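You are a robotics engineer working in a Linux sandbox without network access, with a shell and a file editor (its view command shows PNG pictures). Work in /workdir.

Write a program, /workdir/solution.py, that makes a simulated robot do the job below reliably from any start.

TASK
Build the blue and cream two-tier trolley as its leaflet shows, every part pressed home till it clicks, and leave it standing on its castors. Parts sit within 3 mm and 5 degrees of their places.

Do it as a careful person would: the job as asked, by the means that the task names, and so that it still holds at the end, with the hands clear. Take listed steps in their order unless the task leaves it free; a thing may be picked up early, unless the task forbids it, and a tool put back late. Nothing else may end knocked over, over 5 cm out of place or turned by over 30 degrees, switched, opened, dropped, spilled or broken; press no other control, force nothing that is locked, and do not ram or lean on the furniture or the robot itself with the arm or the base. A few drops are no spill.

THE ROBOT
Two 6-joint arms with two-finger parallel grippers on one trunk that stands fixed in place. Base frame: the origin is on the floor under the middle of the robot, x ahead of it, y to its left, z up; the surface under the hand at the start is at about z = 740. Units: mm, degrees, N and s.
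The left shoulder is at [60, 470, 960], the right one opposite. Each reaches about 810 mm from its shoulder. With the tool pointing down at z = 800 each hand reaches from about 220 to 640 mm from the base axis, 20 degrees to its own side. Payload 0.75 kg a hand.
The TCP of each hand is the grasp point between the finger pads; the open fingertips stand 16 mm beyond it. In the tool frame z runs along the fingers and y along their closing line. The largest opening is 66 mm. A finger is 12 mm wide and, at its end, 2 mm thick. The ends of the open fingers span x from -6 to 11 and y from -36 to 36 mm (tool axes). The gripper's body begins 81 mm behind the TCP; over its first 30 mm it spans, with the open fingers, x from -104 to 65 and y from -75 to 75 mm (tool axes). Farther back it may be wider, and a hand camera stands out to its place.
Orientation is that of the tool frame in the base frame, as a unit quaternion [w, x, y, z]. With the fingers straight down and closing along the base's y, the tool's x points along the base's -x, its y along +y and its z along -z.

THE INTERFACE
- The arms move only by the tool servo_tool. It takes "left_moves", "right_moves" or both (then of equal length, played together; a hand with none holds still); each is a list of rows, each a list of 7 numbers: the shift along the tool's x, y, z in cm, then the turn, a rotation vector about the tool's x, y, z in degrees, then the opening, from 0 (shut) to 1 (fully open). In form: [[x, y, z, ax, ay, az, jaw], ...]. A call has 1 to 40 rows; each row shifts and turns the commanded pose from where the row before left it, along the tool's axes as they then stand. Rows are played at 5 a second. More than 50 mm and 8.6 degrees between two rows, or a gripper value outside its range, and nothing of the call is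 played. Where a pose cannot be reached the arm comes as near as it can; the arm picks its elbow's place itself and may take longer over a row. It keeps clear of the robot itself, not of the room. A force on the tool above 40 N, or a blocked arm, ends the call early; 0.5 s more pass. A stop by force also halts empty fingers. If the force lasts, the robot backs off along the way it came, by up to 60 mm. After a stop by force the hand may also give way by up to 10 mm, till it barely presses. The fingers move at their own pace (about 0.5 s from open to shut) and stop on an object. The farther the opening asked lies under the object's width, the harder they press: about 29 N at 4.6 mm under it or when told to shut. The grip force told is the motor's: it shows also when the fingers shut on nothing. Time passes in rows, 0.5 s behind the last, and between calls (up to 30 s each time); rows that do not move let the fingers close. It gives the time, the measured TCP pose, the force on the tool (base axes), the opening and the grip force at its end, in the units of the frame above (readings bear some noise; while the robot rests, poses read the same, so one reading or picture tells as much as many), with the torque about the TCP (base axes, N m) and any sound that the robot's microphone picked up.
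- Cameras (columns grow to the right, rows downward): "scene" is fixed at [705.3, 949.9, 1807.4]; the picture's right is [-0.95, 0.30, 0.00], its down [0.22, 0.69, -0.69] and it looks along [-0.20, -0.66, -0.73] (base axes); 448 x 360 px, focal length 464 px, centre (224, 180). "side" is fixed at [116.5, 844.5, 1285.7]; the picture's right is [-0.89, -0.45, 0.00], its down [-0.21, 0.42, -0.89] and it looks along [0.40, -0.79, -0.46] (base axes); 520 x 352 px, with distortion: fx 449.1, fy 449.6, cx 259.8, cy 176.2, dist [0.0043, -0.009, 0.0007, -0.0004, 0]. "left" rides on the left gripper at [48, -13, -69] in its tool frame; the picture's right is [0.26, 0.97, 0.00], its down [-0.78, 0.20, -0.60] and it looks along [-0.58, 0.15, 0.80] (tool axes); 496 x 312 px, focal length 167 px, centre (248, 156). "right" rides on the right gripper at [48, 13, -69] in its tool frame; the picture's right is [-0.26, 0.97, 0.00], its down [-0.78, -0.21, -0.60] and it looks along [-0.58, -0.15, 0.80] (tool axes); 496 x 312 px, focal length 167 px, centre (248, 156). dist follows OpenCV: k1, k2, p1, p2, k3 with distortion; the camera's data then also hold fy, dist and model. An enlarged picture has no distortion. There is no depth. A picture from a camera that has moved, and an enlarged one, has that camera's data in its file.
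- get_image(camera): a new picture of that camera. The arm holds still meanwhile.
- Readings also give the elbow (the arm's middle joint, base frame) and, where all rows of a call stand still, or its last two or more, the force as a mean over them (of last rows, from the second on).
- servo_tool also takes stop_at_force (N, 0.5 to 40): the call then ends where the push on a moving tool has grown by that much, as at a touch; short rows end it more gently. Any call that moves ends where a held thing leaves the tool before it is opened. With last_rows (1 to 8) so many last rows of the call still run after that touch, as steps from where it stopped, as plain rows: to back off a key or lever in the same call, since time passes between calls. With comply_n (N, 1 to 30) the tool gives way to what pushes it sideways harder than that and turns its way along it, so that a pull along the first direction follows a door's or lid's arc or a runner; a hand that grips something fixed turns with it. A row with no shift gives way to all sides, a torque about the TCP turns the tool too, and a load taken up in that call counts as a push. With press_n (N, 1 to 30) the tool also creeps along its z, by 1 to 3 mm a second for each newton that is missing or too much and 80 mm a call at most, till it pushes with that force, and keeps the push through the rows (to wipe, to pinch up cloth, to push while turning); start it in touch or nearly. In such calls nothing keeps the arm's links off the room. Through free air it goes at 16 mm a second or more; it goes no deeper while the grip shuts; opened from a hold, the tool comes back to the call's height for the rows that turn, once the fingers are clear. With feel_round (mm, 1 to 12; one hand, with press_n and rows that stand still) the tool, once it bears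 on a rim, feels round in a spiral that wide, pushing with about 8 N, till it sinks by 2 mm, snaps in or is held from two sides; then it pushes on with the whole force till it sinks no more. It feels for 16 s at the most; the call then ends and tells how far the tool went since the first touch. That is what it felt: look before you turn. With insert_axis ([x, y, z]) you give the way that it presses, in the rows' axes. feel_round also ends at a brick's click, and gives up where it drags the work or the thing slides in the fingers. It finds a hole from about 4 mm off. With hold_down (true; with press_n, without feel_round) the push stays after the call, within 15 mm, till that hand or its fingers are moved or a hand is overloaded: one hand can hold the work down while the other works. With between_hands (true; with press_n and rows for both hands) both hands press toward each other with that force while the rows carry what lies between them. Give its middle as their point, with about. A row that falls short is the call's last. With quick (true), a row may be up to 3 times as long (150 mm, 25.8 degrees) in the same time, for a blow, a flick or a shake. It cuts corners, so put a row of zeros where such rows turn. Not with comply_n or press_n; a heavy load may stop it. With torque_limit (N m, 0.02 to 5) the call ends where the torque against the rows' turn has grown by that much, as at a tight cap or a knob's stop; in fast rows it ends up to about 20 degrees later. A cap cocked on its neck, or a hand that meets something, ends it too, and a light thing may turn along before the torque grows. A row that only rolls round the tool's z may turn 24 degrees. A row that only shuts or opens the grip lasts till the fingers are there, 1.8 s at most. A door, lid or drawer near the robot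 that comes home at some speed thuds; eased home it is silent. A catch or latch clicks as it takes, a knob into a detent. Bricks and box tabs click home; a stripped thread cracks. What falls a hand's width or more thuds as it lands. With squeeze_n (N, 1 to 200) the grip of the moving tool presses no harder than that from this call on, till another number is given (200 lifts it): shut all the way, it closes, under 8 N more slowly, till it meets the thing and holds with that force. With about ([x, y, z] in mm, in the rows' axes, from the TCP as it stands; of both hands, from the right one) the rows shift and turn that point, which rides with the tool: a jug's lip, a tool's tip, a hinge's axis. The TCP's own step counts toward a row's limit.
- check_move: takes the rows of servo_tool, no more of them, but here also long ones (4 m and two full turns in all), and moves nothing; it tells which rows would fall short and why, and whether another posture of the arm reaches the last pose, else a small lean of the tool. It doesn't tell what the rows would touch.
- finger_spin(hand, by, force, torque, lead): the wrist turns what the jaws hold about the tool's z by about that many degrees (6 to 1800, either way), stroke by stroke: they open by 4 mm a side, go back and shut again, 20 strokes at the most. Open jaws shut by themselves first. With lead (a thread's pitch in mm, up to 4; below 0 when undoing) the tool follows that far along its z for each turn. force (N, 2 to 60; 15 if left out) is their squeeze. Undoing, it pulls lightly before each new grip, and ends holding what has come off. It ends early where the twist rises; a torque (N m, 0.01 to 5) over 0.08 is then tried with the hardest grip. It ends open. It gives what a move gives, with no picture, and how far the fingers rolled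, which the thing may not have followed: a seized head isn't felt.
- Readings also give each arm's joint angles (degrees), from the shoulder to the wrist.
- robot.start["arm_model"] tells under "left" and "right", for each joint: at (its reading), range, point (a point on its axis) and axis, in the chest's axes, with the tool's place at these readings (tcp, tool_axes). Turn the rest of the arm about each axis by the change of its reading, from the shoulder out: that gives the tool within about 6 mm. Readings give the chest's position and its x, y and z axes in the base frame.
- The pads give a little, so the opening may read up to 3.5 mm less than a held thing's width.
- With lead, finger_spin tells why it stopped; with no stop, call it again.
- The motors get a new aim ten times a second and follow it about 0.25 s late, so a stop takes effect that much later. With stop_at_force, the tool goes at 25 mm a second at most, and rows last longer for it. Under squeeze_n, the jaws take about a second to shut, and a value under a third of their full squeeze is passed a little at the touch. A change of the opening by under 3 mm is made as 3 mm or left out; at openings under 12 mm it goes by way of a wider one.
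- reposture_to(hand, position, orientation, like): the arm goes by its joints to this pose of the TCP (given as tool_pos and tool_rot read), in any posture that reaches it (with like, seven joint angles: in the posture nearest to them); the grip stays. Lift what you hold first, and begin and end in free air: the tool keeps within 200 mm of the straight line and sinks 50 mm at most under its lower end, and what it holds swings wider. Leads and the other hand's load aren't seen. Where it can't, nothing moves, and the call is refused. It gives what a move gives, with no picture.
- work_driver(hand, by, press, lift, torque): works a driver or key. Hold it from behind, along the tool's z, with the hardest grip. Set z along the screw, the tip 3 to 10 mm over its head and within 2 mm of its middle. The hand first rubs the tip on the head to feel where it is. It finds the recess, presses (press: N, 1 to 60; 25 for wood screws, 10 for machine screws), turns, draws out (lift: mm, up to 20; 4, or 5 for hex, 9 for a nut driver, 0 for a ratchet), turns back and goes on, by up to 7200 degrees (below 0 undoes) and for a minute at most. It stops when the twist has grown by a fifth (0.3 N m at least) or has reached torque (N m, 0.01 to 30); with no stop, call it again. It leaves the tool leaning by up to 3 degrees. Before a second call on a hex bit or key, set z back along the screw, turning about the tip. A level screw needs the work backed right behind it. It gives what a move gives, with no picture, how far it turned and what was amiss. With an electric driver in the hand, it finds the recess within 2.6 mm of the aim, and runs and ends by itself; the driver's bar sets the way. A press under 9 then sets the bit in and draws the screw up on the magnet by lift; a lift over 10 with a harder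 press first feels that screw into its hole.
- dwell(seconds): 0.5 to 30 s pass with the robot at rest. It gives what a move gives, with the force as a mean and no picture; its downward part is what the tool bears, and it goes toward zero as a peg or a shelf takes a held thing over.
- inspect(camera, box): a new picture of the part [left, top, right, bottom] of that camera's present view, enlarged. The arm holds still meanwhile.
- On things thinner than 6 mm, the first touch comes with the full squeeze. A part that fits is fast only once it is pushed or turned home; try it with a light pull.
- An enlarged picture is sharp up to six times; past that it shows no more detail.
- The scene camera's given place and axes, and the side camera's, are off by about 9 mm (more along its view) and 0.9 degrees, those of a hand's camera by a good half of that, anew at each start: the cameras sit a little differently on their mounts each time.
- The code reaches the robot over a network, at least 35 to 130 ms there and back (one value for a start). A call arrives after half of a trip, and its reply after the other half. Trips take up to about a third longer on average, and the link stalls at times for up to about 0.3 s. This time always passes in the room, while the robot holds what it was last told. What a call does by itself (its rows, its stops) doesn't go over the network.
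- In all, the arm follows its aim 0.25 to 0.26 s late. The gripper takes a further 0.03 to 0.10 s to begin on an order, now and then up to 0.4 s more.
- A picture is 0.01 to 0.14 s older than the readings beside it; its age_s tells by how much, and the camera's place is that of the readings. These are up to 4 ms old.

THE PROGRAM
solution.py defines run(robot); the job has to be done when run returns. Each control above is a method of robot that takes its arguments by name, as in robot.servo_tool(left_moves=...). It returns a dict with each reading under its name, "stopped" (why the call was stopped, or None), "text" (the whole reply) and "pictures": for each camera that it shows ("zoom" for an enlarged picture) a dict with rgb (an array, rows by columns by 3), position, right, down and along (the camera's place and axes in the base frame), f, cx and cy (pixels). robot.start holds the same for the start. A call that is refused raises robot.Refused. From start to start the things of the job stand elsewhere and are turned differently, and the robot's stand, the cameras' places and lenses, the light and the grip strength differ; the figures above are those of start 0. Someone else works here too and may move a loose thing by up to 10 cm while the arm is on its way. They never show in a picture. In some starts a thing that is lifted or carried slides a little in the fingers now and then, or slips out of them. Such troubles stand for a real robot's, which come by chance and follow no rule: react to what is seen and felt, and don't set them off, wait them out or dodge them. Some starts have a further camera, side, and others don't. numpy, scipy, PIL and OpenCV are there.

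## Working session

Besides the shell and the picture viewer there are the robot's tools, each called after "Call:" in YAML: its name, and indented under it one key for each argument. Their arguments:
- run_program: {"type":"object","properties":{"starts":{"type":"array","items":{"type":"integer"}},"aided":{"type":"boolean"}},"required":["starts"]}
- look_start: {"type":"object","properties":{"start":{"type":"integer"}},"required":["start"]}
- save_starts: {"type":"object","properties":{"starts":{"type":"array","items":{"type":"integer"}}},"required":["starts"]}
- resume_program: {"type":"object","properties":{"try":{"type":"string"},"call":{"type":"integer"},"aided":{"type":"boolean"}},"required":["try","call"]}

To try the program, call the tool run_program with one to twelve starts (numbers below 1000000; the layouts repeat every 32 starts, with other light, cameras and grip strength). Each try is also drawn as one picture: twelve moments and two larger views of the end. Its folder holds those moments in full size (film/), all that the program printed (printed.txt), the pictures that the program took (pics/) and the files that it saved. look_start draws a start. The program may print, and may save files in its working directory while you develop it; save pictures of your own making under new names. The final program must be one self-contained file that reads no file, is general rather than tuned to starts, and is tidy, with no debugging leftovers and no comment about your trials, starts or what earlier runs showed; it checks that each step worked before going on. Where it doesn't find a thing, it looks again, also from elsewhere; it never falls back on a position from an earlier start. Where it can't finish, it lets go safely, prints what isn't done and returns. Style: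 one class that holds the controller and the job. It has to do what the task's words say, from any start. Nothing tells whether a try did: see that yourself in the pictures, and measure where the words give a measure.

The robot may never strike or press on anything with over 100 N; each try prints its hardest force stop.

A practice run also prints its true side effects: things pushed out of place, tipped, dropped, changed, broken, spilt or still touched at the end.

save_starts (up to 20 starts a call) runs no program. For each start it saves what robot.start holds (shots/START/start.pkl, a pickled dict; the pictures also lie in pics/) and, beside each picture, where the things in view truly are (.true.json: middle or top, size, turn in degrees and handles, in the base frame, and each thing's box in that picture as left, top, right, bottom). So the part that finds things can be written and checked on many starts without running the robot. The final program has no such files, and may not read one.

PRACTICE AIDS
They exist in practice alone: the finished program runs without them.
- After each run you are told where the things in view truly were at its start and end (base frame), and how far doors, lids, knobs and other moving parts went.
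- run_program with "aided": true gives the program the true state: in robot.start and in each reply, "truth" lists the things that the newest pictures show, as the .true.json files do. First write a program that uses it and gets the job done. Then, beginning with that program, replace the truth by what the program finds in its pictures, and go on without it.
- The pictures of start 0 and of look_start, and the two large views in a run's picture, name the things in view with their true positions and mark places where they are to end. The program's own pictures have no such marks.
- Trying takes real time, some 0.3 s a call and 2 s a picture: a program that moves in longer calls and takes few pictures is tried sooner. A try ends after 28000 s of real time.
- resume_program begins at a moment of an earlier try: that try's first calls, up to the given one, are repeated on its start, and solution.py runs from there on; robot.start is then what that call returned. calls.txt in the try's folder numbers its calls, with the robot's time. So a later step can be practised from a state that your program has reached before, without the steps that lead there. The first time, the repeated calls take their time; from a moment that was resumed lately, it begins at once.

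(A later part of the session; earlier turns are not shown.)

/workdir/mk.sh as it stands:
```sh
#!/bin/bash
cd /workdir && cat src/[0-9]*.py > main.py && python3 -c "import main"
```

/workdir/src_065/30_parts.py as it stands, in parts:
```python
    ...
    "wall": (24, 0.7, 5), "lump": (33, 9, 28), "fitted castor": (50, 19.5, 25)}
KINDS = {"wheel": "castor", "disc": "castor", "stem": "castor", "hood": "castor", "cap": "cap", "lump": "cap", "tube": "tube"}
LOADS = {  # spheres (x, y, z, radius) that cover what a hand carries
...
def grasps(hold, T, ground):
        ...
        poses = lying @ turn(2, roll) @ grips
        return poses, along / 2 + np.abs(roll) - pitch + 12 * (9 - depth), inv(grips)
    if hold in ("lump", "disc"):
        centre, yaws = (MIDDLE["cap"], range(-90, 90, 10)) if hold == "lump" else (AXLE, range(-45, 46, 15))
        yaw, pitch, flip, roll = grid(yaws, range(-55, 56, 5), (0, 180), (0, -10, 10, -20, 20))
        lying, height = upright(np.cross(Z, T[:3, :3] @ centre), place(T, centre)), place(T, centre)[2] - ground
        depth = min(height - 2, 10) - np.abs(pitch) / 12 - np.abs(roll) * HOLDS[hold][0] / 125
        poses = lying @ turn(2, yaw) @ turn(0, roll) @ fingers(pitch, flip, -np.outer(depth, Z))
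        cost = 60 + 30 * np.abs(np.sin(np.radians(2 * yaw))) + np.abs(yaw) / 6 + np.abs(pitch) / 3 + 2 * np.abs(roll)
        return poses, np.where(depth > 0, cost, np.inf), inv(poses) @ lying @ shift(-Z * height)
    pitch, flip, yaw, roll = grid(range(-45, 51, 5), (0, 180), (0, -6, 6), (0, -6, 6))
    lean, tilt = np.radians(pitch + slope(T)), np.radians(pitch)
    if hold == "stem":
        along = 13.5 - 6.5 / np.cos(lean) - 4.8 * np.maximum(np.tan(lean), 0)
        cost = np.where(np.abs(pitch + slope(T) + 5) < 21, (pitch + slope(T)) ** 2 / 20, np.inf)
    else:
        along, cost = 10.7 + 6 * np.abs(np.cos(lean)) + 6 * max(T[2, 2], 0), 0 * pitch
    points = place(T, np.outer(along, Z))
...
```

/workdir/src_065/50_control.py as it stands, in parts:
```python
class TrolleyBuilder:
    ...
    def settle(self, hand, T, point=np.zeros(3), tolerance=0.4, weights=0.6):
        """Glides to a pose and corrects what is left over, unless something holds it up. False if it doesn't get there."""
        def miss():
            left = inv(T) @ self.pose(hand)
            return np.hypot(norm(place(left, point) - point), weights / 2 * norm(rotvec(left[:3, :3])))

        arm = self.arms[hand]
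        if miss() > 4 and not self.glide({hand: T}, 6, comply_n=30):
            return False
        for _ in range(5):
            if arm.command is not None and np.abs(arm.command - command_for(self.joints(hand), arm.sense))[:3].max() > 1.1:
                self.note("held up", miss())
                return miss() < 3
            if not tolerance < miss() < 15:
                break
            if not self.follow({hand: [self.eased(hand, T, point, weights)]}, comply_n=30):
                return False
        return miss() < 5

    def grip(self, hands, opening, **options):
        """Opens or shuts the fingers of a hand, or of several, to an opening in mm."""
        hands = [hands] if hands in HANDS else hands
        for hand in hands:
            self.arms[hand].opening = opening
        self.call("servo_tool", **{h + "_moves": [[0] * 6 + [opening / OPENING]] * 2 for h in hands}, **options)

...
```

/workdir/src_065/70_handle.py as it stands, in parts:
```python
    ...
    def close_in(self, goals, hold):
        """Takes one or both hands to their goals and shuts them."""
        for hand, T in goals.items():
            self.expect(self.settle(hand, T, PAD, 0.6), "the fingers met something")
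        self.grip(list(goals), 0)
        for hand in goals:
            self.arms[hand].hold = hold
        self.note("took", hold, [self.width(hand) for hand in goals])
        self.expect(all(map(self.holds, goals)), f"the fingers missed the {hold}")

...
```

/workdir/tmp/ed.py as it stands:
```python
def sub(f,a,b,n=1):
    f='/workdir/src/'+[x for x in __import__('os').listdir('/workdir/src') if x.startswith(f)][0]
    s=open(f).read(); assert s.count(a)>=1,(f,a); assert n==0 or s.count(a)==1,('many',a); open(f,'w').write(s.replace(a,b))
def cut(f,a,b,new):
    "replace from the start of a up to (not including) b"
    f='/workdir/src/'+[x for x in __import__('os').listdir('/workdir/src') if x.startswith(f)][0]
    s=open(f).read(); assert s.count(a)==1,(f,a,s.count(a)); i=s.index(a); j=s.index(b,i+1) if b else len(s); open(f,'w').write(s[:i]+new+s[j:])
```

View /workdir/tmp/o.png

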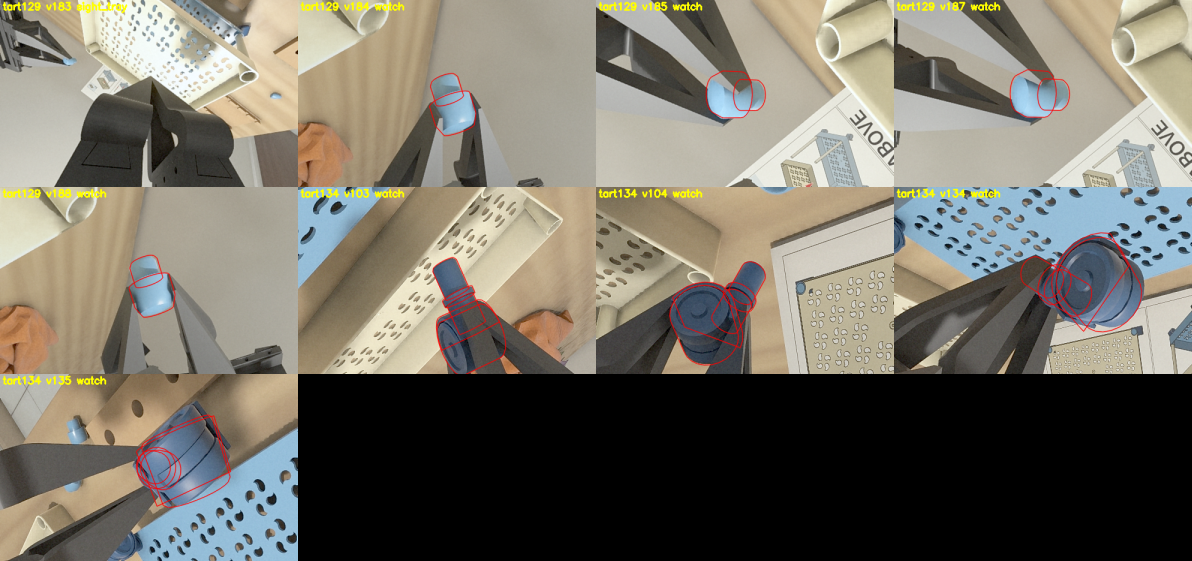

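```bash
cd /workdir; cp -r src src_066; ./py - <<'E'
from ed import *
sub('50','''        for _ in range(5):
            if arm.command is not None and''','''        for limit in [tolerance] * 5 + [2.5] * 3:
            if arm.command is not None and''')
sub('50','''            if not tolerance < miss() < 15:''','''            if not limit < miss() < 15:''')
sub('50','''    def grip(self, hands, opening, **options):
        """Opens or shuts the fingers of a hand, or of several, to an opening in mm."""''','''    def grip(self, hands, opening, squeeze=200):
        """Opens or shuts the fingers of a hand, or of several, to an opening in mm and with at most that force."""''')
sub('50','''* 2 for h in hands}, **options)''','''* 2 for h in hands}, squeeze_n=squeeze)''')
sub('70','''        self.grip(list(goals), 0)
''','''        self.grip(list(goals), 0, GENTLE.get(hold, 200))
''')
sub('30','''KINDS = {''','''GENTLE = {"disc": 7, "lump": 7}  # the squeeze for holds from which a part might shoot out
KINDS = {''')
sub('30','''        cost = 60 + 30 * np.abs(np.sin(np.radians(2 * yaw))) + np.abs(yaw) / 6 + np.abs(pitch) / 3 + 2 * np.abs(roll)
''','''        cost = (60 + 30 * np.abs(np.sin(np.radians(2 * yaw))) + np.abs(yaw) / 6 + np.abs(pitch) / 3 + 2 * np.abs(roll)
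                + (hold == "disc") * (40 + roll ** 2 / 5))
''')
E
grep -n "self.grip(" src/* | cut -c1-160; ./mk.sh; cat solution.py; grep -n "A row that only shuts" -r start0 | head -2
```

```text
src/60_survey.py:160:            self.grip(hand, OPENING)
src/70_handle.py:19:        self.grip(way.hand, HOLDS[hold][0])
src/70_handle.py:26:        self.grip(list(goals), 0, GENTLE.get(hold, 200))
src/70_handle.py:36:            self.grip(hands, min(max(HOLDS[self.arms[hands[0]].hold][0], self.width(hands[0]) + 12), OPENING))
src/70_handle.py:146:        self.grip(hand, HOLDS[hold][0])
src/70_handle.py:155:        self.grip(hand, 0)
src/70_handle.py:297:            self.grip(hand, 0)
src/70_handle.py:334:            self.grip(hand, self.width(hand) + 10)
src/70_handle.py:335:            self.grip(hand, 0)
src/70_handle.py:573:            self.grip(hand, HOLDS["wall"][0])
import sys; sys.path.insert(0,'/workdir')
from devb import *
def run(robot): go(robot,Dev.build,Dev)
```

```bash
cd /workdir; ./py - <<'E'
from ed import *
sub('30','{"disc": 7, "lump": 7}','{"disc": 9, "lump": 9}')
E
./mk.sh; cat rep.sh
```

```text
#!/bin/bash
# rep.sh RUN [regex] [width]
for d in /workdir/runs/$1_start*; do echo "== $(basename $d)"; grep -E "${2:-TROUBLE|Error|real}" $d/notes.txt | cut -c1-${3:-110}; done
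```

Call:
run_program:
  starts: [163,136,137,138,139,140,141,142]

```text
start 163: the program ran to its end; ended at 2112 s after 1462 calls; force stops 0; side effects: none; picture: runs/067_start163/film.png
truly, at the start (base frame, mm): blue trolley tray middle [500.0, 60.0, 757.0], turned -90.0 degrees; blue castor middle [330.0, 157.0, 749.0], turned 35.0 degrees; blue castor middle [295.0, 193.0, 752.0], turned -2.0 degrees; blue castor middle [287.0, 371.0, 749.0], turned 89.0 degrees; blue castor middle [415.0, 481.0, 749.0], turned 25.0 degrees; cream tube middle [600.0, 473.0, 762.0], turned -101.0 degrees; cream tube middle [591.0, 429.0, 762.0], turned -101.0 degrees; cream tube middle [582.0, 385.0, 762.0], turned -101.0 degrees; cream tube middle [573.0, 341.0, 762.0], turned -101.0 degrees; cream trolley tray middle [515.0, -365.0, 757.0], turned 76.0 degrees; blue end cap middle [383.0, 127.0, 749.0], turned -136.0 degrees; blue end cap middle [275.0, -146.0, 749.0], turned -50.0 degrees; blue end cap middle [528.0, -169.0, 749.0], turned 97.0 degrees; blue end cap middle [377.0, -55.0, 749.0], turned -151.0 degrees; first blue castor wheel middle [307.0, 141.0, 756.0], turned to -8.0 degrees (shut 0.0, open 360.0); first blue castor swivel middle [312.0, 145.0, 755.0], turned to -0.1 degrees (shut 0.0, open 360.0)
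truly, at the end (base frame, mm): blue trolley tray middle [457.0, 22.0, 792.0], turned -89.0 degrees; blue castor middle [380.0, -119.0, 781.0], turned 177.0 degrees; blue castor middle [535.0, 163.0, 781.0], turned -103.0 degrees; blue castor middle [539.0, -117.0, 781.0], turned -180.0 degrees; blue castor middle [376.0, 161.0, 781.0], turned -180.0 degrees; cream tube middle [376.0, 161.0, 883.0], turned -31.0 degrees; cream tube middle [535.0, 163.0, 883.0], turned 12.0 degrees; cream tube middle [380.0, -119.0, 883.0], turned 165.0 degrees; cream tube middle [539.0, -117.0, 883.0], turned 139.0 degrees; cream trolley tray middle [457.0, 22.0, 974.0], turned 91.0 degrees; blue end cap middle [535.0, 163.0, 993.0], turned 74.0 degrees; blue end cap middle [539.0, -117.0, 993.0], turned -101.0 degrees; blue end cap middle [380.0, -119.0, 993.0], turned -7.0 degrees; blue end cap middle [376.0, 161.0, 993.0], turned 45.0 degrees; castor block middle [345.0, 370.0, 751.0], turned -90.0 degrees; fourth blue castor swivel middle [379.0, 155.0, 760.0], turned to 61.4 degrees (shut 0.0, open 360.0)
truly, parts that move: first blue castor wheel turns from 0 (shut) to 360 (open) degrees: -8 at the start, -218.1 to -8 on the way, -205.7 at the end; first blue castor swivel turns from 0 (shut) to 360 (open) degrees: -0.1 at the start, -38.7 to -0.1 on the way, -38.7 at the end; third blue castor wheel turns from 0 (shut) to 360 (open) degrees: -1.9 at the start, -68.3 to -1.7 on the way, -50.5 at the end; second blue castor swivel turns from 0 (shut) to 360 (open) degrees: 5 at the start, 5 to 184.7 on the way, 184.7 at the end; fourth blue castor wheel turns from 0 (shut) to 360 (open) degrees: -3.7 at the start, -365.5 to -3.7 on the way, -353.5 at the end; fourth blue castor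 swivel turns from 0 (shut) to 360 (open) degrees: 0.4 at the start, -14.4 to 61.4 on the way, 61.4 at the end; third blue castor swivel turns from 0 (shut) to 360 (open) degrees: 0.3 at the start, -28.2 to 3.1 on the way, -28.2 at the end; second blue castor wheel turns from 0 (shut) to 360 (open) degrees: 10.8 at the start, -68.4 to 12.8 on the way, -58.6 at the end
Trouble: the cap has moved.
The trolley is built.

start 136: the program ran to its end; ended at 1986 s after 1365 calls; force stops 0; side effects: none; picture: runs/067_start136/film.png
truly, at the start (base frame, mm): blue trolley tray middle [500.0, 60.0, 757.0], turned -90.0 degrees; blue castor middle [397.0, 379.0, 750.0], turned -6.0 degrees; blue castor middle [510.0, 254.0, 749.0], turned -99.0 degrees; blue castor middle [436.0, 257.0, 749.0], turned 38.0 degrees; blue castor middle [634.0, 517.0, 749.0], turned 20.0 degrees; cream tube middle [518.0, 459.0, 762.0], turned -90.0 degrees; cream tube middle [518.0, 414.0, 762.0], turned -90.0 degrees; cream tube middle [518.0, 369.0, 762.0], turned -90.0 degrees; cream tube middle [518.0, 324.0, 762.0], turned -90.0 degrees; cream trolley tray middle [447.0, -290.0, 757.0], turned 14.0 degrees; blue end cap middle [383.0, 215.0, 749.0], turned 94.0 degrees; blue end cap middle [398.0, -121.0, 749.0], turned 159.0 degrees; blue end cap middle [378.0, 15.0, 749.0], turned 29.0 degrees; blue end cap middle [376.0, 157.0, 749.0], turned -129.0 degrees; cap strip middle [320.0, 20.0, 747.0], turned -90.0 degrees; third blue castor wheel middle [414.0, 239.0, 756.0], turned to -1.9 degrees (shut 0.0, open 360.0)
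truly, at the end (base frame, mm): blue trolley tray middle [448.0, 31.0, 792.0], turned -90.0 degrees; blue castor middle [528.0, -108.0, 781.0], turned -180.0 degrees; cream tube middle [367.0, 171.0, 883.0], turned -160.0 degrees; cream tube middle [526.0, 172.0, 883.0], turned -150.0 degrees; cream tube middle [369.0, -109.0, 883.0], turned -16.0 degrees; cream tube middle [528.0, -108.0, 883.0], turned -25.0 degrees; cream trolley tray middle [448.0, 31.0, 974.0], turned -90.0 degrees; blue end cap middle [368.0, 171.0, 993.0], turned -146.0 degrees; blue end cap middle [369.0, -109.0, 993.0], turned 123.0 degrees; blue end cap middle [528.0, -108.0, 993.0], turned -119.0 degrees; blue end cap middle [527.0, 172.0, 993.0], turned 58.0 degrees; castor block middle [344.0, 370.0, 751.0], turned -90.0 degrees; tube rest middle [518.0, 392.0, 751.0], turned -90.0 degrees; second blue castor swivel middle [374.0, 173.0, 760.0], turned to 41.8 degrees (shut 0.0, open 360.0); second blue castor wheel middle [376.0, 173.0, 753.0], turned to 113.3 degrees (shut 0.0, open 360.0)
truly, parts that move: third blue castor wheel turns from 0 (shut) to 360 (open) degrees: -1.9 at the start, -102.1 to 4 on the way, -100.4 at the end; first blue castor wheel turns from 0 (shut) to 360 (open) degrees: -1.3 at the start, -92.5 to 21.1 on the way, -63.2 at the end; third blue castor swivel turns from 0 (shut) to 360 (open) degrees: 0.3 at the start, -5.1 to 17.3 on the way, 17.3 at the end; second blue castor wheel turns from 0 (shut) to 360 (open) degrees: -3.1 at the start, -95.9 to 150.9 on the way, 113.3 at the end; second blue castor swivel turns from 0 (shut) to 360 (open) degrees: 0.4 at the start, -5.2 to 41.8 on the way, 41.8 at the end; first blue castor swivel turns from 0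 (shut) to 360 (open) degrees: 1.1 at the start, -19 to 1.1 on the way, -15.5 at the end; fourth blue castor wheel turns from 0 (shut) to 360 (open) degrees: -2.8 at the start, -83.2 to 206.1 on the way, 206.1 at the end; fourth blue castor swivel turns from 0 (shut) to 360 (open) degrees: 0.3 at the start, -1.3 to 65.5 on the way, 65.3 at the end
The trolley is built.

start 137: the program ran to its end; ended at 1887 s after 1295 calls; force stops 0; side effects: none; picture: runs/067_start137/film.png
truly, at the start (base frame, mm): blue trolley tray middle [500.0, -90.0, 757.0], turned -90.0 degrees; blue castor middle [423.0, 152.0, 752.0], turned -27.0 degrees; blue castor middle [635.0, 343.0, 749.0], turned 137.0 degrees; blue castor middle [368.0, 21.0, 749.0], turned -15.0 degrees; blue castor middle [421.0, 334.0, 749.0], turned -162.0 degrees; cream tube middle [619.0, 270.0, 762.0], turned -89.0 degrees; cream tube middle [620.0, 225.0, 762.0], turned -89.0 degrees; cream tube middle [620.0, 180.0, 762.0], turned -89.0 degrees; cream tube middle [621.0, 135.0, 762.0], turned -89.0 degrees; cream trolley tray middle [476.0, -508.0, 757.0], turned 101.0 degrees; blue end cap middle [367.0, -73.0, 749.0], turned -96.0 degrees; blue end cap middle [429.0, 94.0, 749.0], turned 103.0 degrees; blue end cap middle [564.0, -275.0, 749.0], turned -3.0 degrees; blue end cap middle [398.0, -264.0, 749.0], turned 1.0 degrees; cap strip middle [320.0, -130.0, 747.0], turned -90.0 degrees; fourth blue castor wheel middle [448.0, 343.0, 756.0], turned to -2.8 degrees (shut 0.0, open 360.0)
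truly, at the end (base frame, mm): blue trolley tray middle [444.0, -80.0, 792.0], turned -86.0 degrees; cream tube middle [356.0, 55.0, 883.0], turned -31.0 degrees; cream tube middle [514.0, 65.0, 883.0], turned 11.0 degrees; cream tube middle [373.0, -224.0, 883.0], turned -172.0 degrees; cream tube middle [532.0, -214.0, 883.0], turned 163.0 degrees; cream trolley tray middle [444.0, -80.0, 974.0], turned -86.0 degrees; blue end cap middle [514.0, 65.0, 993.0], turned 124.0 degrees; blue end cap middle [356.0, 55.0, 993.0], turned 8.0 degrees; blue end cap middle [532.0, -214.0, 993.0], turned -61.0 degrees; blue end cap middle [373.0, -224.0, 993.0], turned -37.0 degrees; second blue castor swivel middle [367.0, -222.0, 760.0], turned to 160.0 degrees (shut 0.0, open 360.0); castor block middle [345.0, 220.0, 751.0], turned -90.0 degrees; second blue castor wheel middle [365.0, -222.0, 753.0], turned to 322.3 degrees (shut 0.0, open 360.0)
truly, parts that move: fourth blue castor wheel turns from 0 (shut) to 360 (open) degrees: -2.8 at the start, -92.5 to -1.9 on the way, -53.5 at the end; third blue castor wheel turns from 0 (shut) to 360 (open) degrees: -1.9 at the start, -118.5 to -1.3 on the way, -115.4 at the end; third blue castor swivel turns from 0 (shut) to 360 (open) degrees: 0.3 at the start, -7.7 to 38.5 on the way, 38.5 at the end; first blue castor wheel turns from 0 (shut) to 360 (open) degrees: 15 at the start, 15 to 568.5 on the way, 556.6 at the end; fourth blue castor swivel turns from 0 (shut) to 360 (open) degrees: 0.3 at the start, -5.9 to 17.1 on the way, 16.5 at the end; first blue castor swivel turns from 0 (shut) to 360 (open) degrees: 2 at the start, -13.6 to 76.2 on the way, -13.6 at the end; second blue castor swivel turns from 0 (shut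) to 360 (open) degrees: 0.1 at the start, -7.9 to 166.3 on the way, 160 at the end; second blue castor wheel turns from 0 (shut) to 360 (open) degrees: -2.4 at the start, -2.4 to 322.4 on the way, 322.3 at the end
The trolley is built.

start 138: the program ran to its end; ended at 1708 s after 1227 calls; force stops 0; side effects: none; picture: runs/067_start138/film.png
truly, at the start (base frame, mm): blue trolley tray middle [500.0, 60.0, 757.0], turned -90.0 degrees; blue castor middle [284.0, 517.0, 749.0], turned 55.0 degrees; blue castor middle [482.0, 262.0, 749.0], turned -11.0 degrees; blue castor middle [370.0, 173.0, 749.0], turned 35.0 degrees; blue castor middle [418.0, 461.0, 749.0], turned 39.0 degrees; cream tube middle [609.0, 467.0, 762.0], turned -106.0 degrees; cream tube middle [597.0, 424.0, 762.0], turned -106.0 degrees; cream tube middle [585.0, 380.0, 762.0], turned -106.0 degrees; cream tube middle [572.0, 337.0, 762.0], turned -106.0 degrees; cream trolley tray middle [514.0, -365.0, 757.0], turned -168.0 degrees; blue end cap middle [380.0, 128.0, 749.0], turned -70.0 degrees; blue end cap middle [428.0, 330.0, 749.0], turned -125.0 degrees; blue end cap middle [427.0, -133.0, 749.0], turned -94.0 degrees; blue end cap middle [315.0, 214.0, 749.0], turned -81.0 degrees; second blue castor wheel middle [454.0, 267.0, 756.0], turned to -1.9 degrees (shut 0.0, open 360.0); second blue castor swivel middle [460.0, 266.0, 755.0], turned to 0.3 degrees (shut 0.0, open 360.0)
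truly, at the end (base frame, mm): blue trolley tray middle [458.0, 2.0, 792.0], turned -90.0 degrees; blue castor middle [538.0, 142.0, 781.0], turned -150.0 degrees; cream tube middle [379.0, 142.0, 883.0], turned -33.0 degrees; cream tube middle [538.0, 142.0, 883.0], turned 17.0 degrees; cream tube middle [379.0, -138.0, 883.0], turned 165.0 degrees; cream tube middle [538.0, -138.0, 883.0], turned 140.0 degrees; cream trolley tray middle [458.0, 2.0, 974.0], turned 90.0 degrees; blue end cap middle [379.0, -138.0, 993.0], turned -58.0 degrees; blue end cap middle [379.0, 142.0, 993.0], turned 43.0 degrees; blue end cap middle [538.0, -138.0, 993.0], turned -62.0 degrees; blue end cap middle [538.0, 142.0, 993.0], turned 99.0 degrees; castor block middle [345.0, 370.0, 751.0], turned -90.0 degrees; fourth blue castor swivel middle [385.0, 140.0, 760.0], turned to 19.2 degrees (shut 0.0, open 360.0); second blue castor swivel middle [384.0, -134.0, 760.0], turned to -55.2 degrees (shut 0.0, open 360.0); fourth blue castor wheel middle [387.0, 139.0, 753.0], turned to -414.5 degrees (shut 0.0, open 360.0)
truly, parts that move: second blue castor wheel turns from 0 (shut) to 360 (open) degrees: -1.9 at the start, -249.2 to -1.9 on the way, -249.2 at the end; second blue castor swivel turns from 0 (shut) to 360 (open) degrees: 0.3 at the start, -60.9 to 0.3 on the way, -55.2 at the end; third blue castor wheel turns from 0 (shut) to 360 (open) degrees: -1.9 at the start, -74.7 to 27.7 on the way, -60.2 at the end; third blue castor swivel turns from 0 (shut) to 360 (open) degrees: 0.3 at the start, -47.4 to 43 on the way, -27.5 at the end; fourth blue castor wheel turns from 0 (shut) to 360 (open) degrees: -2.8 at the start, -414.5 to -2.8 on the way, -414.5 at the end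; fourth blue castor swivel turns from 0 (shut) to 360 (open) degrees: 0.3 at the start, -16.8 to 19.2 on the way, 19.2 at the end; first blue castor swivel turns from 0 (shut) to 360 (open) degrees: 0 at the start, -72.8 to 2.5 on the way, -72.8 at the end; first blue castor wheel turns from 0 (shut) to 360 (open) degrees: -3.5 at the start, -89.6 to -3.1 on the way, -28.4 at the end
The trolley is built.

start 139: the program ran to its end; ended at 1655 s after 1211 calls; force stops 0; side effects: none; picture: runs/067_start139/film.png
truly, at the start (base frame, mm): blue trolley tray middle [500.0, -40.0, 757.0], turned -90.0 degrees; blue castor middle [427.0, 326.0, 752.0], turned -64.0 degrees; blue castor middle [357.0, 431.0, 749.0], turned -135.0 degrees; blue castor middle [419.0, 424.0, 749.0], turned -180.0 degrees; blue castor middle [416.0, 179.0, 749.0], turned -106.0 degrees; cream tube middle [544.0, 349.0, 762.0], turned -68.0 degrees; cream tube middle [561.0, 307.0, 762.0], turned -68.0 degrees; cream tube middle [578.0, 265.0, 762.0], turned -68.0 degrees; cream tube middle [594.0, 223.0, 762.0], turned -68.0 degrees; cream trolley tray middle [466.0, -429.0, 757.0], turned 4.0 degrees; blue end cap middle [373.0, -99.0, 749.0], turned 39.0 degrees; blue end cap middle [535.0, 137.0, 749.0], turned 21.0 degrees; blue end cap middle [411.0, 285.0, 749.0], turned -64.0 degrees; blue end cap middle [337.0, 84.0, 749.0], turned 150.0 degrees; cap strip middle [320.0, -80.0, 747.0], turned -90.0 degrees; first blue castor swivel middle [405.0, 322.0, 752.0], turned to -1.4 degrees (shut 0.0, open 360.0)
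truly, at the end (base frame, mm): blue trolley tray middle [459.0, -31.0, 792.0], turned -89.0 degrees; blue castor middle [377.0, 107.0, 781.0], turned 61.0 degrees; blue castor middle [382.0, -173.0, 781.0], turned 16.0 degrees; cream tube middle [377.0, 107.0, 883.0], turned 41.0 degrees; cream tube middle [536.0, 110.0, 883.0], turned 10.0 degrees; cream tube middle [382.0, -173.0, 883.0], turned 165.0 degrees; cream tube middle [541.0, -170.0, 883.0], turned -140.0 degrees; cream trolley tray middle [459.0, -31.0, 974.0], turned -89.0 degrees; blue end cap middle [541.0, -170.0, 993.0], turned -99.0 degrees; blue end cap middle [378.0, 107.0, 993.0], turned 83.0 degrees; blue end cap middle [537.0, 110.0, 993.0], turned 167.0 degrees; blue end cap middle [382.0, -173.0, 993.0], turned -88.0 degrees; castor block middle [345.0, 270.0, 751.0], turned -90.0 degrees; third blue castor swivel middle [388.0, -170.0, 760.0], turned to 173.5 degrees (shut 0.0, open 360.0); third blue castor wheel middle [390.0, -169.0, 753.0], turned to 309.3 degrees (shut 0.0, open 360.0)
truly, parts that move: first blue castor swivel turns from 0 (shut) to 360 (open) degrees: -1.4 at the start, -2.3 to 76.4 on the way, 6.2 at the end; fourth blue castor swivel turns from 0 (shut) to 360 (open) degrees: -2.5 at the start, -12.4 to 45.2 on the way, 45.2 at the end; fourth blue castor wheel turns from 0 (shut) to 360 (open) degrees: -11.5 at the start, -108.5 to -11.2 on the way, -97.4 at the end; second blue castor wheel turns from 0 (shut) to 360 (open) degrees: -2.4 at the start, -70.4 to -1.8 on the way, -28.2 at the end; second blue castor swivel turns from 0 (shut) to 360 (open) degrees: 0.1 at the start, -17.4 to 5.5 on the way, -10.6 at the end; third blue castor wheel turns from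 0 (shut) to 360 (open) degrees: -1.9 at the start, -1.9 to 467.2 on the way, 309.3 at the end; third blue castor swivel turns from 0 (shut) to 360 (open) degrees: 0.3 at the start, 0.3 to 173.5 on the way, 173.5 at the end; first blue castor wheel turns from 0 (shut) to 360 (open) degrees: -1.9 at the start, -1.9 to 460.8 on the way, 460.3 at the end
The trolley is built.

start 140: the program ran to its end; ended at 2047 s after 1520 calls; force stops 0; side effects: none; picture: runs/067_start140/film.png
truly, at the start (base frame, mm): blue trolley tray middle [501.0, -40.0, 757.0], turned -90.0 degrees; blue castor middle [406.0, 214.0, 749.0], turned 164.0 degrees; blue castor middle [360.0, 92.0, 749.0], turned 138.0 degrees; blue castor middle [546.0, 431.0, 749.0], turned -125.0 degrees; blue castor middle [401.0, 136.0, 752.0], turned 94.0 degrees; cream tube middle [520.0, 338.0, 762.0], turned -90.0 degrees; cream tube middle [520.0, 293.0, 762.0], turned -90.0 degrees; cream tube middle [520.0, 248.0, 762.0], turned -90.0 degrees; cream tube middle [520.0, 204.0, 762.0], turned -90.0 degrees; cream trolley tray middle [458.0, -409.0, 757.0], turned -170.0 degrees; blue end cap middle [337.0, 125.0, 749.0], turned -29.0 degrees; blue end cap middle [381.0, -74.0, 749.0], turned 80.0 degrees; blue end cap middle [498.0, -265.0, 749.0], turned -106.0 degrees; blue end cap middle [426.0, -253.0, 749.0], turned -173.0 degrees; cap strip middle [320.0, -80.0, 747.0], turned -90.0 degrees; first blue castor wheel middle [418.0, 211.0, 776.0], turned to 0.3 degrees (shut 0.0, open 360.0)
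truly, at the end (base frame, mm): blue trolley tray middle [448.0, -32.0, 792.0], turned -88.0 degrees; blue castor middle [363.0, 106.0, 781.0], turned -171.0 degrees; blue castor middle [522.0, 111.0, 781.0], turned -156.0 degrees; blue castor middle [373.0, -174.0, 781.0], turned 126.0 degrees; blue castor middle [532.0, -169.0, 781.0], turned 69.0 degrees; cream tube middle [522.0, 111.0, 883.0], turned -176.0 degrees; cream tube middle [373.0, -174.0, 883.0], turned -2.0 degrees; cream tube middle [363.0, 106.0, 883.0], turned 11.0 degrees; cream tube middle [532.0, -169.0, 883.0], turned -110.0 degrees; cream trolley tray middle [448.0, -32.0, 974.0], turned -88.0 degrees; blue end cap middle [522.0, 111.0, 993.0], turned 114.0 degrees; blue end cap middle [363.0, 106.0, 993.0], turned 31.0 degrees; blue end cap middle [373.0, -174.0, 993.0], turned -49.0 degrees; blue end cap middle [532.0, -169.0, 993.0], turned -119.0 degrees; castor block middle [345.0, 270.0, 751.0], turned -90.0 degrees; third blue castor swivel middle [379.0, -174.0, 760.0], turned to -60.8 degrees (shut 0.0, open 360.0)
truly, parts that move: first blue castor wheel turns from 0 (shut) to 360 (open) degrees: 0.3 at the start, -202 to 55.1 on the way, -202 at the end; second blue castor wheel turns from 0 (shut) to 360 (open) degrees: -25.4 at the start, -148.8 to -21.3 on the way, -148.4 at the end; second blue castor swivel turns from 0 (shut) to 360 (open) degrees: -1.2 at the start, -1.2 to 36.9 on the way, 36.9 at the end; first blue castor swivel turns from 0 (shut) to 360 (open) degrees: -0 at the start, -0.6 to 35 on the way, 35 at the end; third blue castor wheel turns from 0 (shut) to 360 (open) degrees: -2.9 at the start, -150.5 to -2.6 on the way, -131.9 at the end; third blue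 castor swivel turns from 0 (shut) to 360 (open) degrees: 0 at the start, -82.7 to 3.1 on the way, -60.8 at the end; fourth blue castor swivel turns from 0 (shut) to 360 (open) degrees: 0.6 at the start, -128.1 to 0.6 on the way, -102 at the end; fourth blue castor wheel turns from 0 (shut) to 360 (open) degrees: 0.2 at the start, -78.5 to 0.2 on the way, -64.3 at the end
Trouble: the fingers missed the cap.
The trolley is built.

start 141: the program ran to its end; ended at 1772 s after 1300 calls; force stops 0; side effects: none; picture: runs/067_start141/film.png
truly, at the start (base frame, mm): blue trolley tray middle [450.0, 10.0, 757.0], turned -90.0 degrees; blue castor middle [496.0, 458.0, 749.0], turned 63.0 degrees; blue castor middle [334.0, -38.0, 752.0], turned 37.0 degrees; blue castor middle [335.0, 145.0, 749.0], turned -123.0 degrees; blue castor middle [374.0, 290.0, 749.0], turned -78.0 degrees; cream tube middle [516.0, 397.0, 762.0], turned -82.0 degrees; cream tube middle [522.0, 352.0, 762.0], turned -82.0 degrees; cream tube middle [528.0, 308.0, 762.0], turned -82.0 degrees; cream tube middle [535.0, 263.0, 762.0], turned -82.0 degrees; cream trolley tray middle [420.0, -331.0, 757.0], turned 7.0 degrees; blue end cap middle [343.0, -119.0, 749.0], turned 108.0 degrees; blue end cap middle [329.0, -165.0, 749.0], turned 62.0 degrees; blue end cap middle [560.0, -166.0, 749.0], turned 4.0 degrees; blue end cap middle [486.0, 197.0, 749.0], turned 51.0 degrees; third blue castor wheel middle [351.0, 169.0, 756.0], turned to -1.9 degrees (shut 0.0, open 360.0); third blue castor swivel middle [347.0, 164.0, 755.0], turned to 0.3 degrees (shut 0.0, open 360.0)
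truly, at the end (base frame, mm): blue trolley tray middle [384.0, -90.0, 792.0], turned -82.0 degrees; blue castor middle [286.0, 38.0, 781.0], turned -143.0 degrees; blue castor middle [482.0, -218.0, 781.0], turned -173.0 degrees; cream tube middle [286.0, 38.0, 883.0], turned 171.0 degrees; cream tube middle [444.0, 59.0, 883.0], turned -145.0 degrees; cream tube middle [324.0, -239.0, 883.0], turned -155.0 degrees; cream tube middle [482.0, -218.0, 883.0], turned 175.0 degrees; cream trolley tray middle [384.0, -90.0, 974.0], turned 98.0 degrees; blue end cap middle [287.0, 38.0, 993.0], turned 155.0 degrees; blue end cap middle [482.0, -218.0, 993.0], turned 176.0 degrees; blue end cap middle [324.0, -239.0, 993.0], turned -72.0 degrees; castor block middle [295.0, 320.0, 751.0], turned -90.0 degrees; first blue castor wheel middle [325.0, -231.0, 753.0], turned to 358.5 degrees (shut 0.0, open 360.0); tube rest middle [525.0, 330.0, 751.0], turned -83.0 degrees; fourth blue castor swivel middle [484.0, -212.0, 760.0], turned to -63.0 degrees (shut 0.0, open 360.0)
truly, parts that move: third blue castor wheel turns from 0 (shut) to 360 (open) degrees: -1.9 at the start, -69.4 to 621.8 on the way, 589.3 at the end; third blue castor swivel turns from 0 (shut) to 360 (open) degrees: 0.3 at the start, -101.6 to 10.4 on the way, 10.4 at the end; second blue castor wheel turns from 0 (shut) to 360 (open) degrees: -3.4 at the start, -59.1 to 11.8 on the way, -55.6 at the end; second blue castor swivel turns from 0 (shut) to 360 (open) degrees: -0.9 at the start, -0.9 to 103 on the way, 101.5 at the end; fourth blue castor swivel turns from 0 (shut) to 360 (open) degrees: 0.3 at the start, -63 to 2 on the way, -63 at the end; fourth blue castor wheel turns from 0 (shut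) to 360 (open) degrees: -2.8 at the start, -70.6 to -2.8 on the way, -60.1 at the end; first blue castor wheel turns from 0 (shut) to 360 (open) degrees: -3.5 at the start, -3.5 to 586.2 on the way, 358.5 at the end; first blue castor swivel turns from 0 (shut) to 360 (open) degrees: 0 at the start, -1.6 to 260.4 on the way, 260.4 at the end
The trolley is built.

start 142: the program ran to its end; ended at 4303 s after 3457 calls; force stops 0; side effects: none; picture: runs/067_start142/film.png
truly, at the start (base frame, mm): blue trolley tray middle [500.0, -40.0, 757.0], turned -90.0 degrees; blue castor middle [412.0, 168.0, 749.0], turned 172.0 degrees; blue castor middle [422.0, 372.0, 749.0], turned 156.0 degrees; blue castor middle [390.0, 280.0, 749.0], turned -86.0 degrees; blue castor middle [290.0, 287.0, 749.0], turned 112.0 degrees; cream tube middle [587.0, 332.0, 762.0], turned -122.0 degrees; cream tube middle [564.0, 294.0, 762.0], turned -122.0 degrees; cream tube middle [540.0, 256.0, 762.0], turned -122.0 degrees; cream tube middle [516.0, 218.0, 762.0], turned -122.0 degrees; cream trolley tray middle [475.0, -372.0, 757.0], turned -84.0 degrees; blue end cap middle [371.0, 25.0, 749.0], turned 90.0 degrees; blue end cap middle [384.0, -60.0, 749.0], turned 179.0 degrees; blue end cap middle [307.0, -248.0, 749.0], turned 90.0 degrees; blue end cap middle [301.0, -350.0, 749.0], turned 41.0 degrees; cap strip middle [320.0, -80.0, 747.0], turned -90.0 degrees; first blue castor swivel middle [434.0, 165.0, 755.0], turned to 0.0 degrees (shut 0.0, open 360.0)
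truly, at the end (base frame, mm): blue trolley tray middle [387.0, -37.0, 792.0], turned -91.0 degrees; blue castor middle [306.0, -176.0, 781.0], turned 119.0 degrees; blue castor middle [465.0, -178.0, 781.0], turned 179.0 degrees; blue castor middle [310.0, 104.0, 781.0], turned -180.0 degrees; cream tube middle [310.0, 104.0, 883.0], turned -28.0 degrees; cream tube middle [469.0, 102.0, 883.0], turned -27.0 degrees; cream tube middle [306.0, -176.0, 883.0], turned 87.0 degrees; cream tube middle [465.0, -178.0, 883.0], turned -89.0 degrees; cream trolley tray middle [387.0, -37.0, 974.0], turned 89.0 degrees; blue end cap middle [306.0, -176.0, 993.0], turned 169.0 degrees; blue end cap middle [469.0, 102.0, 993.0], turned 86.0 degrees; blue end cap middle [310.0, 104.0, 993.0], turned 83.0 degrees; blue end cap middle [465.0, -178.0, 993.0], turned -54.0 degrees; castor block middle [345.0, 270.0, 751.0], turned -90.0 degrees; first blue castor swivel middle [304.0, -170.0, 760.0], turned to 190.6 degrees (shut 0.0, open 360.0); first blue castor wheel middle [303.0, -168.0, 753.0], turned to 632.6 degrees (shut 0.0, open 360.0)
truly, parts that move: first blue castor swivel turns from 0 (shut) to 360 (open) degrees: 0 at the start, -18.2 to 194 on the way, 190.6 at the end; third blue castor wheel turns from 0 (shut) to 360 (open) degrees: -1.9 at the start, -253.6 to -1.6 on the way, -253.6 at the end; first blue castor wheel turns from 0 (shut) to 360 (open) degrees: -3.5 at the start, -118.1 to 632.6 on the way, 632.6 at the end; fourth blue castor wheel turns from 0 (shut) to 360 (open) degrees: 4.7 at the start, -107 to 21.7 on the way, -107 at the end; fourth blue castor swivel turns from 0 (shut) to 360 (open) degrees: -0.2 at the start, -6.7 to 33.7 on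 the way, 33.7 at the end; third blue castor swivel turns from 0 (shut) to 360 (open) degrees: 0.3 at the start, -3.5 to 48.3 on the way, 48.3 at the end; second blue castor swivel turns from 0 (shut) to 360 (open) degrees: 0.3 at the start, -18.5 to 5.2 on the way, -8.4 at the end; second blue castor wheel turns from 0 (shut) to 360 (open) degrees: -1.9 at the start, -104.3 to -1.5 on the way, -102.4 at the end
Trouble: no further castor is to be found.
Trouble: no further castor is to be found.
Trouble: a part isn't where it was in the fingers.
Trouble: a cap's socket can't be reached.
The trolley is built.
```

```bash
cd /workdir; cp -r src src_067; grep -E "MARK|TROUBLE|STOPPED|thud|took|lay |find|examine castor" runs/067_start142/notes.txt | cut -c1-140 | head -120
```

```text
[109 t115 v33] MARK finding the parts 0
[120 t136 v36] examine castor True 1.79 [298.46 265.26 755.16] [ 0.32 -0.79  0.52] [ 0.93  0.37 -0.01]
[127 t148 v37] took wheel [23.4]
[128 t151 v37] lay [329.   80.  746.2] 100.0 2.15 [ -50.15   30.27  107.15  -15.42   31.22 -140.01]
[144 t178 v40] examine castor True 1.84 [332.1   85.36 754.72] [-0.14  0.83  0.54] [-0.99 -0.14 -0.03]
[154 t192 v41] took stem [10.9]
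[195 t256 v44] MARK castor 1 1
[205 t268 v47] examine castor True 1.52 [389.98 293.72 754.84] [-0.07  0.85  0.53] [-1.   -0.09  0.01]
[217 t287 v48] took wheel [23.0]
[218 t289 v48] lay [329.   90.  746.2] 60.0 -43.49 [ -51.93   36.13   93.04   -0.36   51.94 -114.03]
[233 t310 v51] examine castor True 1.88 [440.62 358.49 755.2 ] [ 0.79 -0.33  0.52] [ 0.4   0.92 -0.02]
[245 t327 v52] took stem [10.5]
[278 t381 v55] MARK castor 2 2
[323 t433 v68] examine castor False 0.76 [ 191.94 -267.93  777.22] [-0.27 -0.28  0.92] [ 0.33 -0.92 -0.19]
[343 t459 v72] took cap [16.4]
[344 t462 v72] lay [289.   50.  746.2] -80.0 91.75 [ 63.11  52.24  64.93  10.49  55.93 141.93]
[374 t503 v76] took cap [16.4]
[375 t505 v76] lay [439.  360.  746.2] -120.0 -24.6 [  3.65  46.5   92.18 -39.29  76.17 143.71]
[401 t540 v82] examine castor True 1.74 [336.84  89.85 754.66] [0.45 0.76 0.47] [-0.85  0.53 -0.03]
[412 t556 v83] took cap [16.4]
[413 t558 v83] lay [419.  300.  746.2] -120.0 -21.87 [-24.64  30.53 109.28   0.6   41.21 -87.49]
[449 t603 v90] took cap [16.4]
[450 t606 v90] lay [579.  380.  746.2] 140.0 8.05 [  -9.12   50.04   69.24    1.13   64.17 -151.93]
[469 t633 v93] examine castor True 1.89 [335.7   88.58 754.61] [0.43 0.75 0.51] [-0.85  0.52 -0.04]
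[475 t643 v94] took wheel [22.6]
[476 t645 v94] lay [459.  400.  746.2] 160.0 1.1 [ -8.66  29.79 110.07  -0.38  41.37   9.25]
[482 t657 v94] MARK making room 2
[491 t666 v97] examine castor True 1.9 [465.89 397.93 754.76] [-0.81  0.28  0.51] [-0.34 -0.94 -0.02]
[511 t692 v101] took wheel [22.6]
[512 t694 v101] lay [329.   80.  746.2] 100.0 -4.35 [-53.76  38.14  93.08  -1.25  48.76  24.73]
[528 t718 v104] examine castor True 1.92 [331.42  84.67 754.97] [-0.12  0.85  0.51] [-0.99 -0.14  0.01]
[535 t730 v105] took stem [10.5]
[574 t790 v108] MARK castor 3 3
[651 t878 v131] examine castor False 0.81 [ 208.43 -286.75  758.9 ] [-0.52  0.21  0.83] [-0.04 -0.97  0.22]
[660 t889 v134] examine castor False 0.68 [ 185.32 -269.68  771.67] [ 0.07 -0.29  0.95] [ 0.07 -0.95 -0.3 ]
[669 t900 v137] examine castor False 0.86 [ 212.   -311.29  764.49] [-0.53 -0.15  0.83] [ 0.36 -0.93  0.06]
[679 t912 v140] examine castor False 0.72 [ 188.37 -286.97  773.07] [-0.05  0.2   0.98] [-0.63 -0.77  0.13]
[834 t1092 v190] examine castor False 0.75 [456.66 -69.1  789.41] [-0.24 -0.8   0.55] [ 0.94 -0.34 -0.08]
[976 t1252 v235] examine castor False 0.86 [447.68 -96.11 787.48] [ 0.29 -0.84  0.47] [0.93 0.36 0.06]
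[989 t1268 v239] examine castor False 0.78 [ 426.1  -114.6   781.43] [-0.95  0.3  -0.09] [ 0.07 -0.07 -1.  ]
[1035 t1318 v252] examine castor False 0.7 [ 210.75 -219.69  766.32] [-0.25  0.    0.97] [ 0.19 -0.98  0.05]
[1047 t1331 v255] examine castor False 0.73 [ 189.47 -195.16  758.57] [-0.75 -0.45  0.48] [ 0.61 -0.76  0.23]
[1057 t1344 v258] examine castor False 0.86 [ 495.13 -144.01  789.01] [-0.87 -0.17  0.46] [ 0.21 -0.98  0.03]
[1115 t1407 v276] TROUBLE no further castor is to be found
[1477 t1839 v389] examine castor False 0.91 [493.05 -41.92 789.7 ] [0.57 0.57 0.59] [-0.7   0.71 -0.01]
[1489 t1852 v393] examine castor False 0.86 [469.02 -66.18 786.06] [ 1.    0.08 -0.02] [ 0.   -0.26 -0.96]
[1503 t1868 v397] examine castor False 0.79 [451.98 -90.03 784.47] [-0.65 -0.75 -0.13] [-0.07 -0.12  0.99]
[1515 t1881 v401] examine castor False 0.7 [ 216.04 -177.02  763.16] [-0.47  0.3   0.83] [-0.52 -0.86  0.02]
[1524 t1891 v404] examine castor False 0.73 [ 189.23 -149.41  761.07] [-0.64 -0.75  0.16] [-0.39  0.14 -0.91]
[1608 t1988 v430] examine castor False 0.66 [187.6  -20.34 750.95] [-0.98 -0.17  0.13] [-0.08 -0.26 -0.96]
[1667 t2059 v448] examine castor False 0.73 [465.02 -65.53 789.4 ] [-0.42 -0.8   0.43] [ 0.87 -0.48 -0.05]
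[1692 t2087 v455] examine castor False 0.84 [463.67 -99.25 788.75] [-0.89  0.08  0.44] [-0.12 -0.99 -0.07]
[1704 t2102 v459] examine castor False 1.0 [447.22 -83.6  792.67] [-0.11  0.83  0.55] [-0.99 -0.14  0.01]
[1717 t2115 v463] examine castor False 0.75 [423.13 -74.39 795.44] [ 0.33 -0.91  0.23] [0.89 0.39 0.26]
[1729 t2128 v467] examine castor False 0.79 [454.68 -87.04 785.47] [ 0.36  0.93 -0.08] [0.17 0.01 0.98]
[1806 t2213 v491] TROUBLE no further castor is to be found
[1983 t2425 v545] examine castor False 0.76 [460.88 -66.27 791.98] [-0.18 -0.84  0.52] [ 0.95 -0.28 -0.12]
[2033 t2483 v561] examine castor False 0.88 [ 530.37 -136.92  789.14] [-0.84 -0.23  0.49] [ 0.31 -0.95  0.09]
[2046 t2496 v565] examine castor False 0.83 [ 520.07 -161.99  791.77] [0.41 0.64 0.65] [-0.89  0.44  0.12]
[2163 t2628 v601] examine castor False 0.75 [ 209.21 -138.96  765.06] [-0.18  0.14  0.97] [-0.81 -0.58 -0.07]
[2173 t2640 v604] examine castor False 0.69 [ 200.07 -139.17  766.46] [ 0.03 -0.17  0.99] [ 0.69 -0.71 -0.14]
[2184 t2655 v607] examine castor False 1.04 [432.7  -94.3  790.07] [-0.43  0.73  0.53] [-0.84 -0.54  0.07]
[2216 t2692 v617] examine castor False 0.76 [447.34 -87.62 789.35] [-0.26  0.87  0.41] [-0.96 -0.28 -0.03]
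[2249 t2728 v627] examine castor False 0.77 [ 203.8  -256.06  751.66] [ 0.69  0.71 -0.12] [-0.04  0.2   0.98]
[2258 t2739 v630] examine castor False 0.74 [ 210.63 -236.09  759.92] [0.53 0.6  0.6 ] [-0.84  0.33  0.42]
[2268 t2752 v633] examine castor False 0.63 [ 186.31 -217.77  765.2 ] [-0.67 -0.04  0.74] [ 0.2  -0.97  0.12]
[2278 t2763 v636] examine castor False 0.66 [ 216.5  -342.    765.13] [-0.53  0.2   0.83] [-0.37 -0.93 -0.01]
[2287 t2774 v639] examine castor False 0.72 [ 195.62 -317.13  762.6 ] [-0.03  0.06  1.  ] [-0.93 -0.37 -0.01]
[2359 t2855 v662] examine castor True 1.92 [430.29 160.17 753.87] [ 0.84 -0.13  0.52] [0.15 0.99 0.  ]
[2369 t2872 v663] took wheel [23.8]
[2370 t2874 v663] lay [329.   80.  746.2] 60.0 -41.9 [-53.4   37.6   89.94  -0.46  53.53  64.55]
[2386 t2895 v666] examine castor True 1.88 [330.23  84.46 754.9 ] [0.34 0.78 0.52] [-0.91  0.41 -0.02]
[2397 t2911 v667] took stem [10.9]
[2420 t2946 v669] TROUBLE a part isn't where it was in the fingers
[2422 t2950 v669] lay [469.  390.  746.2] -60.0 7.58 [ -6.53  29.31 109.3   -5.01  40.38  54.92]
[2497 t3043 v688] examine castor True 1.92 [465.53 397.68 754.78] [ 0.43 -0.74  0.52] [0.86 0.5  0.  ]
[2508 t3058 v689] took stem [10.5]
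[2548 t3122 v692] MARK castor 4 4
[2730 t3332 v743] took fitted castor [22.6, 22.2]
[2743 t3357 v743] took wall [1.6]
[2756 t3377 v743] took wall [1.6]
[2763 t3393 v744] MARK turning over 4
[2796 t3430 v752] took tube [10.5]
[2853 t3513 v760] MARK tube 1 5
[2880 t3546 v765] took tube [10.9]
[2933 t3626 v771] MARK tube 2 6
[2957 t3655 v776] took tube [10.9]
[2982 t3693 v780] MARK tube 3 7
[3008 t3726 v785] took tube [10.5]
[3054 t3785 v793] MARK tube 4 8
[3073 t3811 v796] took wall [1.6]
[3098 t3852 v799] MARK the cream tray 8
[3122 t3886 v800] MARK pressing it home 9
[3152 t3920 v808] took cap [16.4]
[3173 t3951 v811] MARK cap 1 10
[3193 t3974 v816] took cap [16.4]
[3217 t4009 v819] MARK cap 2 11
[3242 t4038 v824] took cap [16.4]
[3262 t4069 v827] TROUBLE a cap's socket can't be reached
[3264 t4072 v827] lay [449.  350.  746.2] 40.0 -38.1 [ -5.9   42.83  89.78 -22.66  71.09 144.  ]
[3362 t4192 v852] took cap [16.4]
[3387 t4229 v855] MARK cap 3 12
[3412 t4261 v860] took cap [16.4]
[3436 t4294 v863] MARK cap 4 13
[3440 t4299 v864] MARK the last check 13
```

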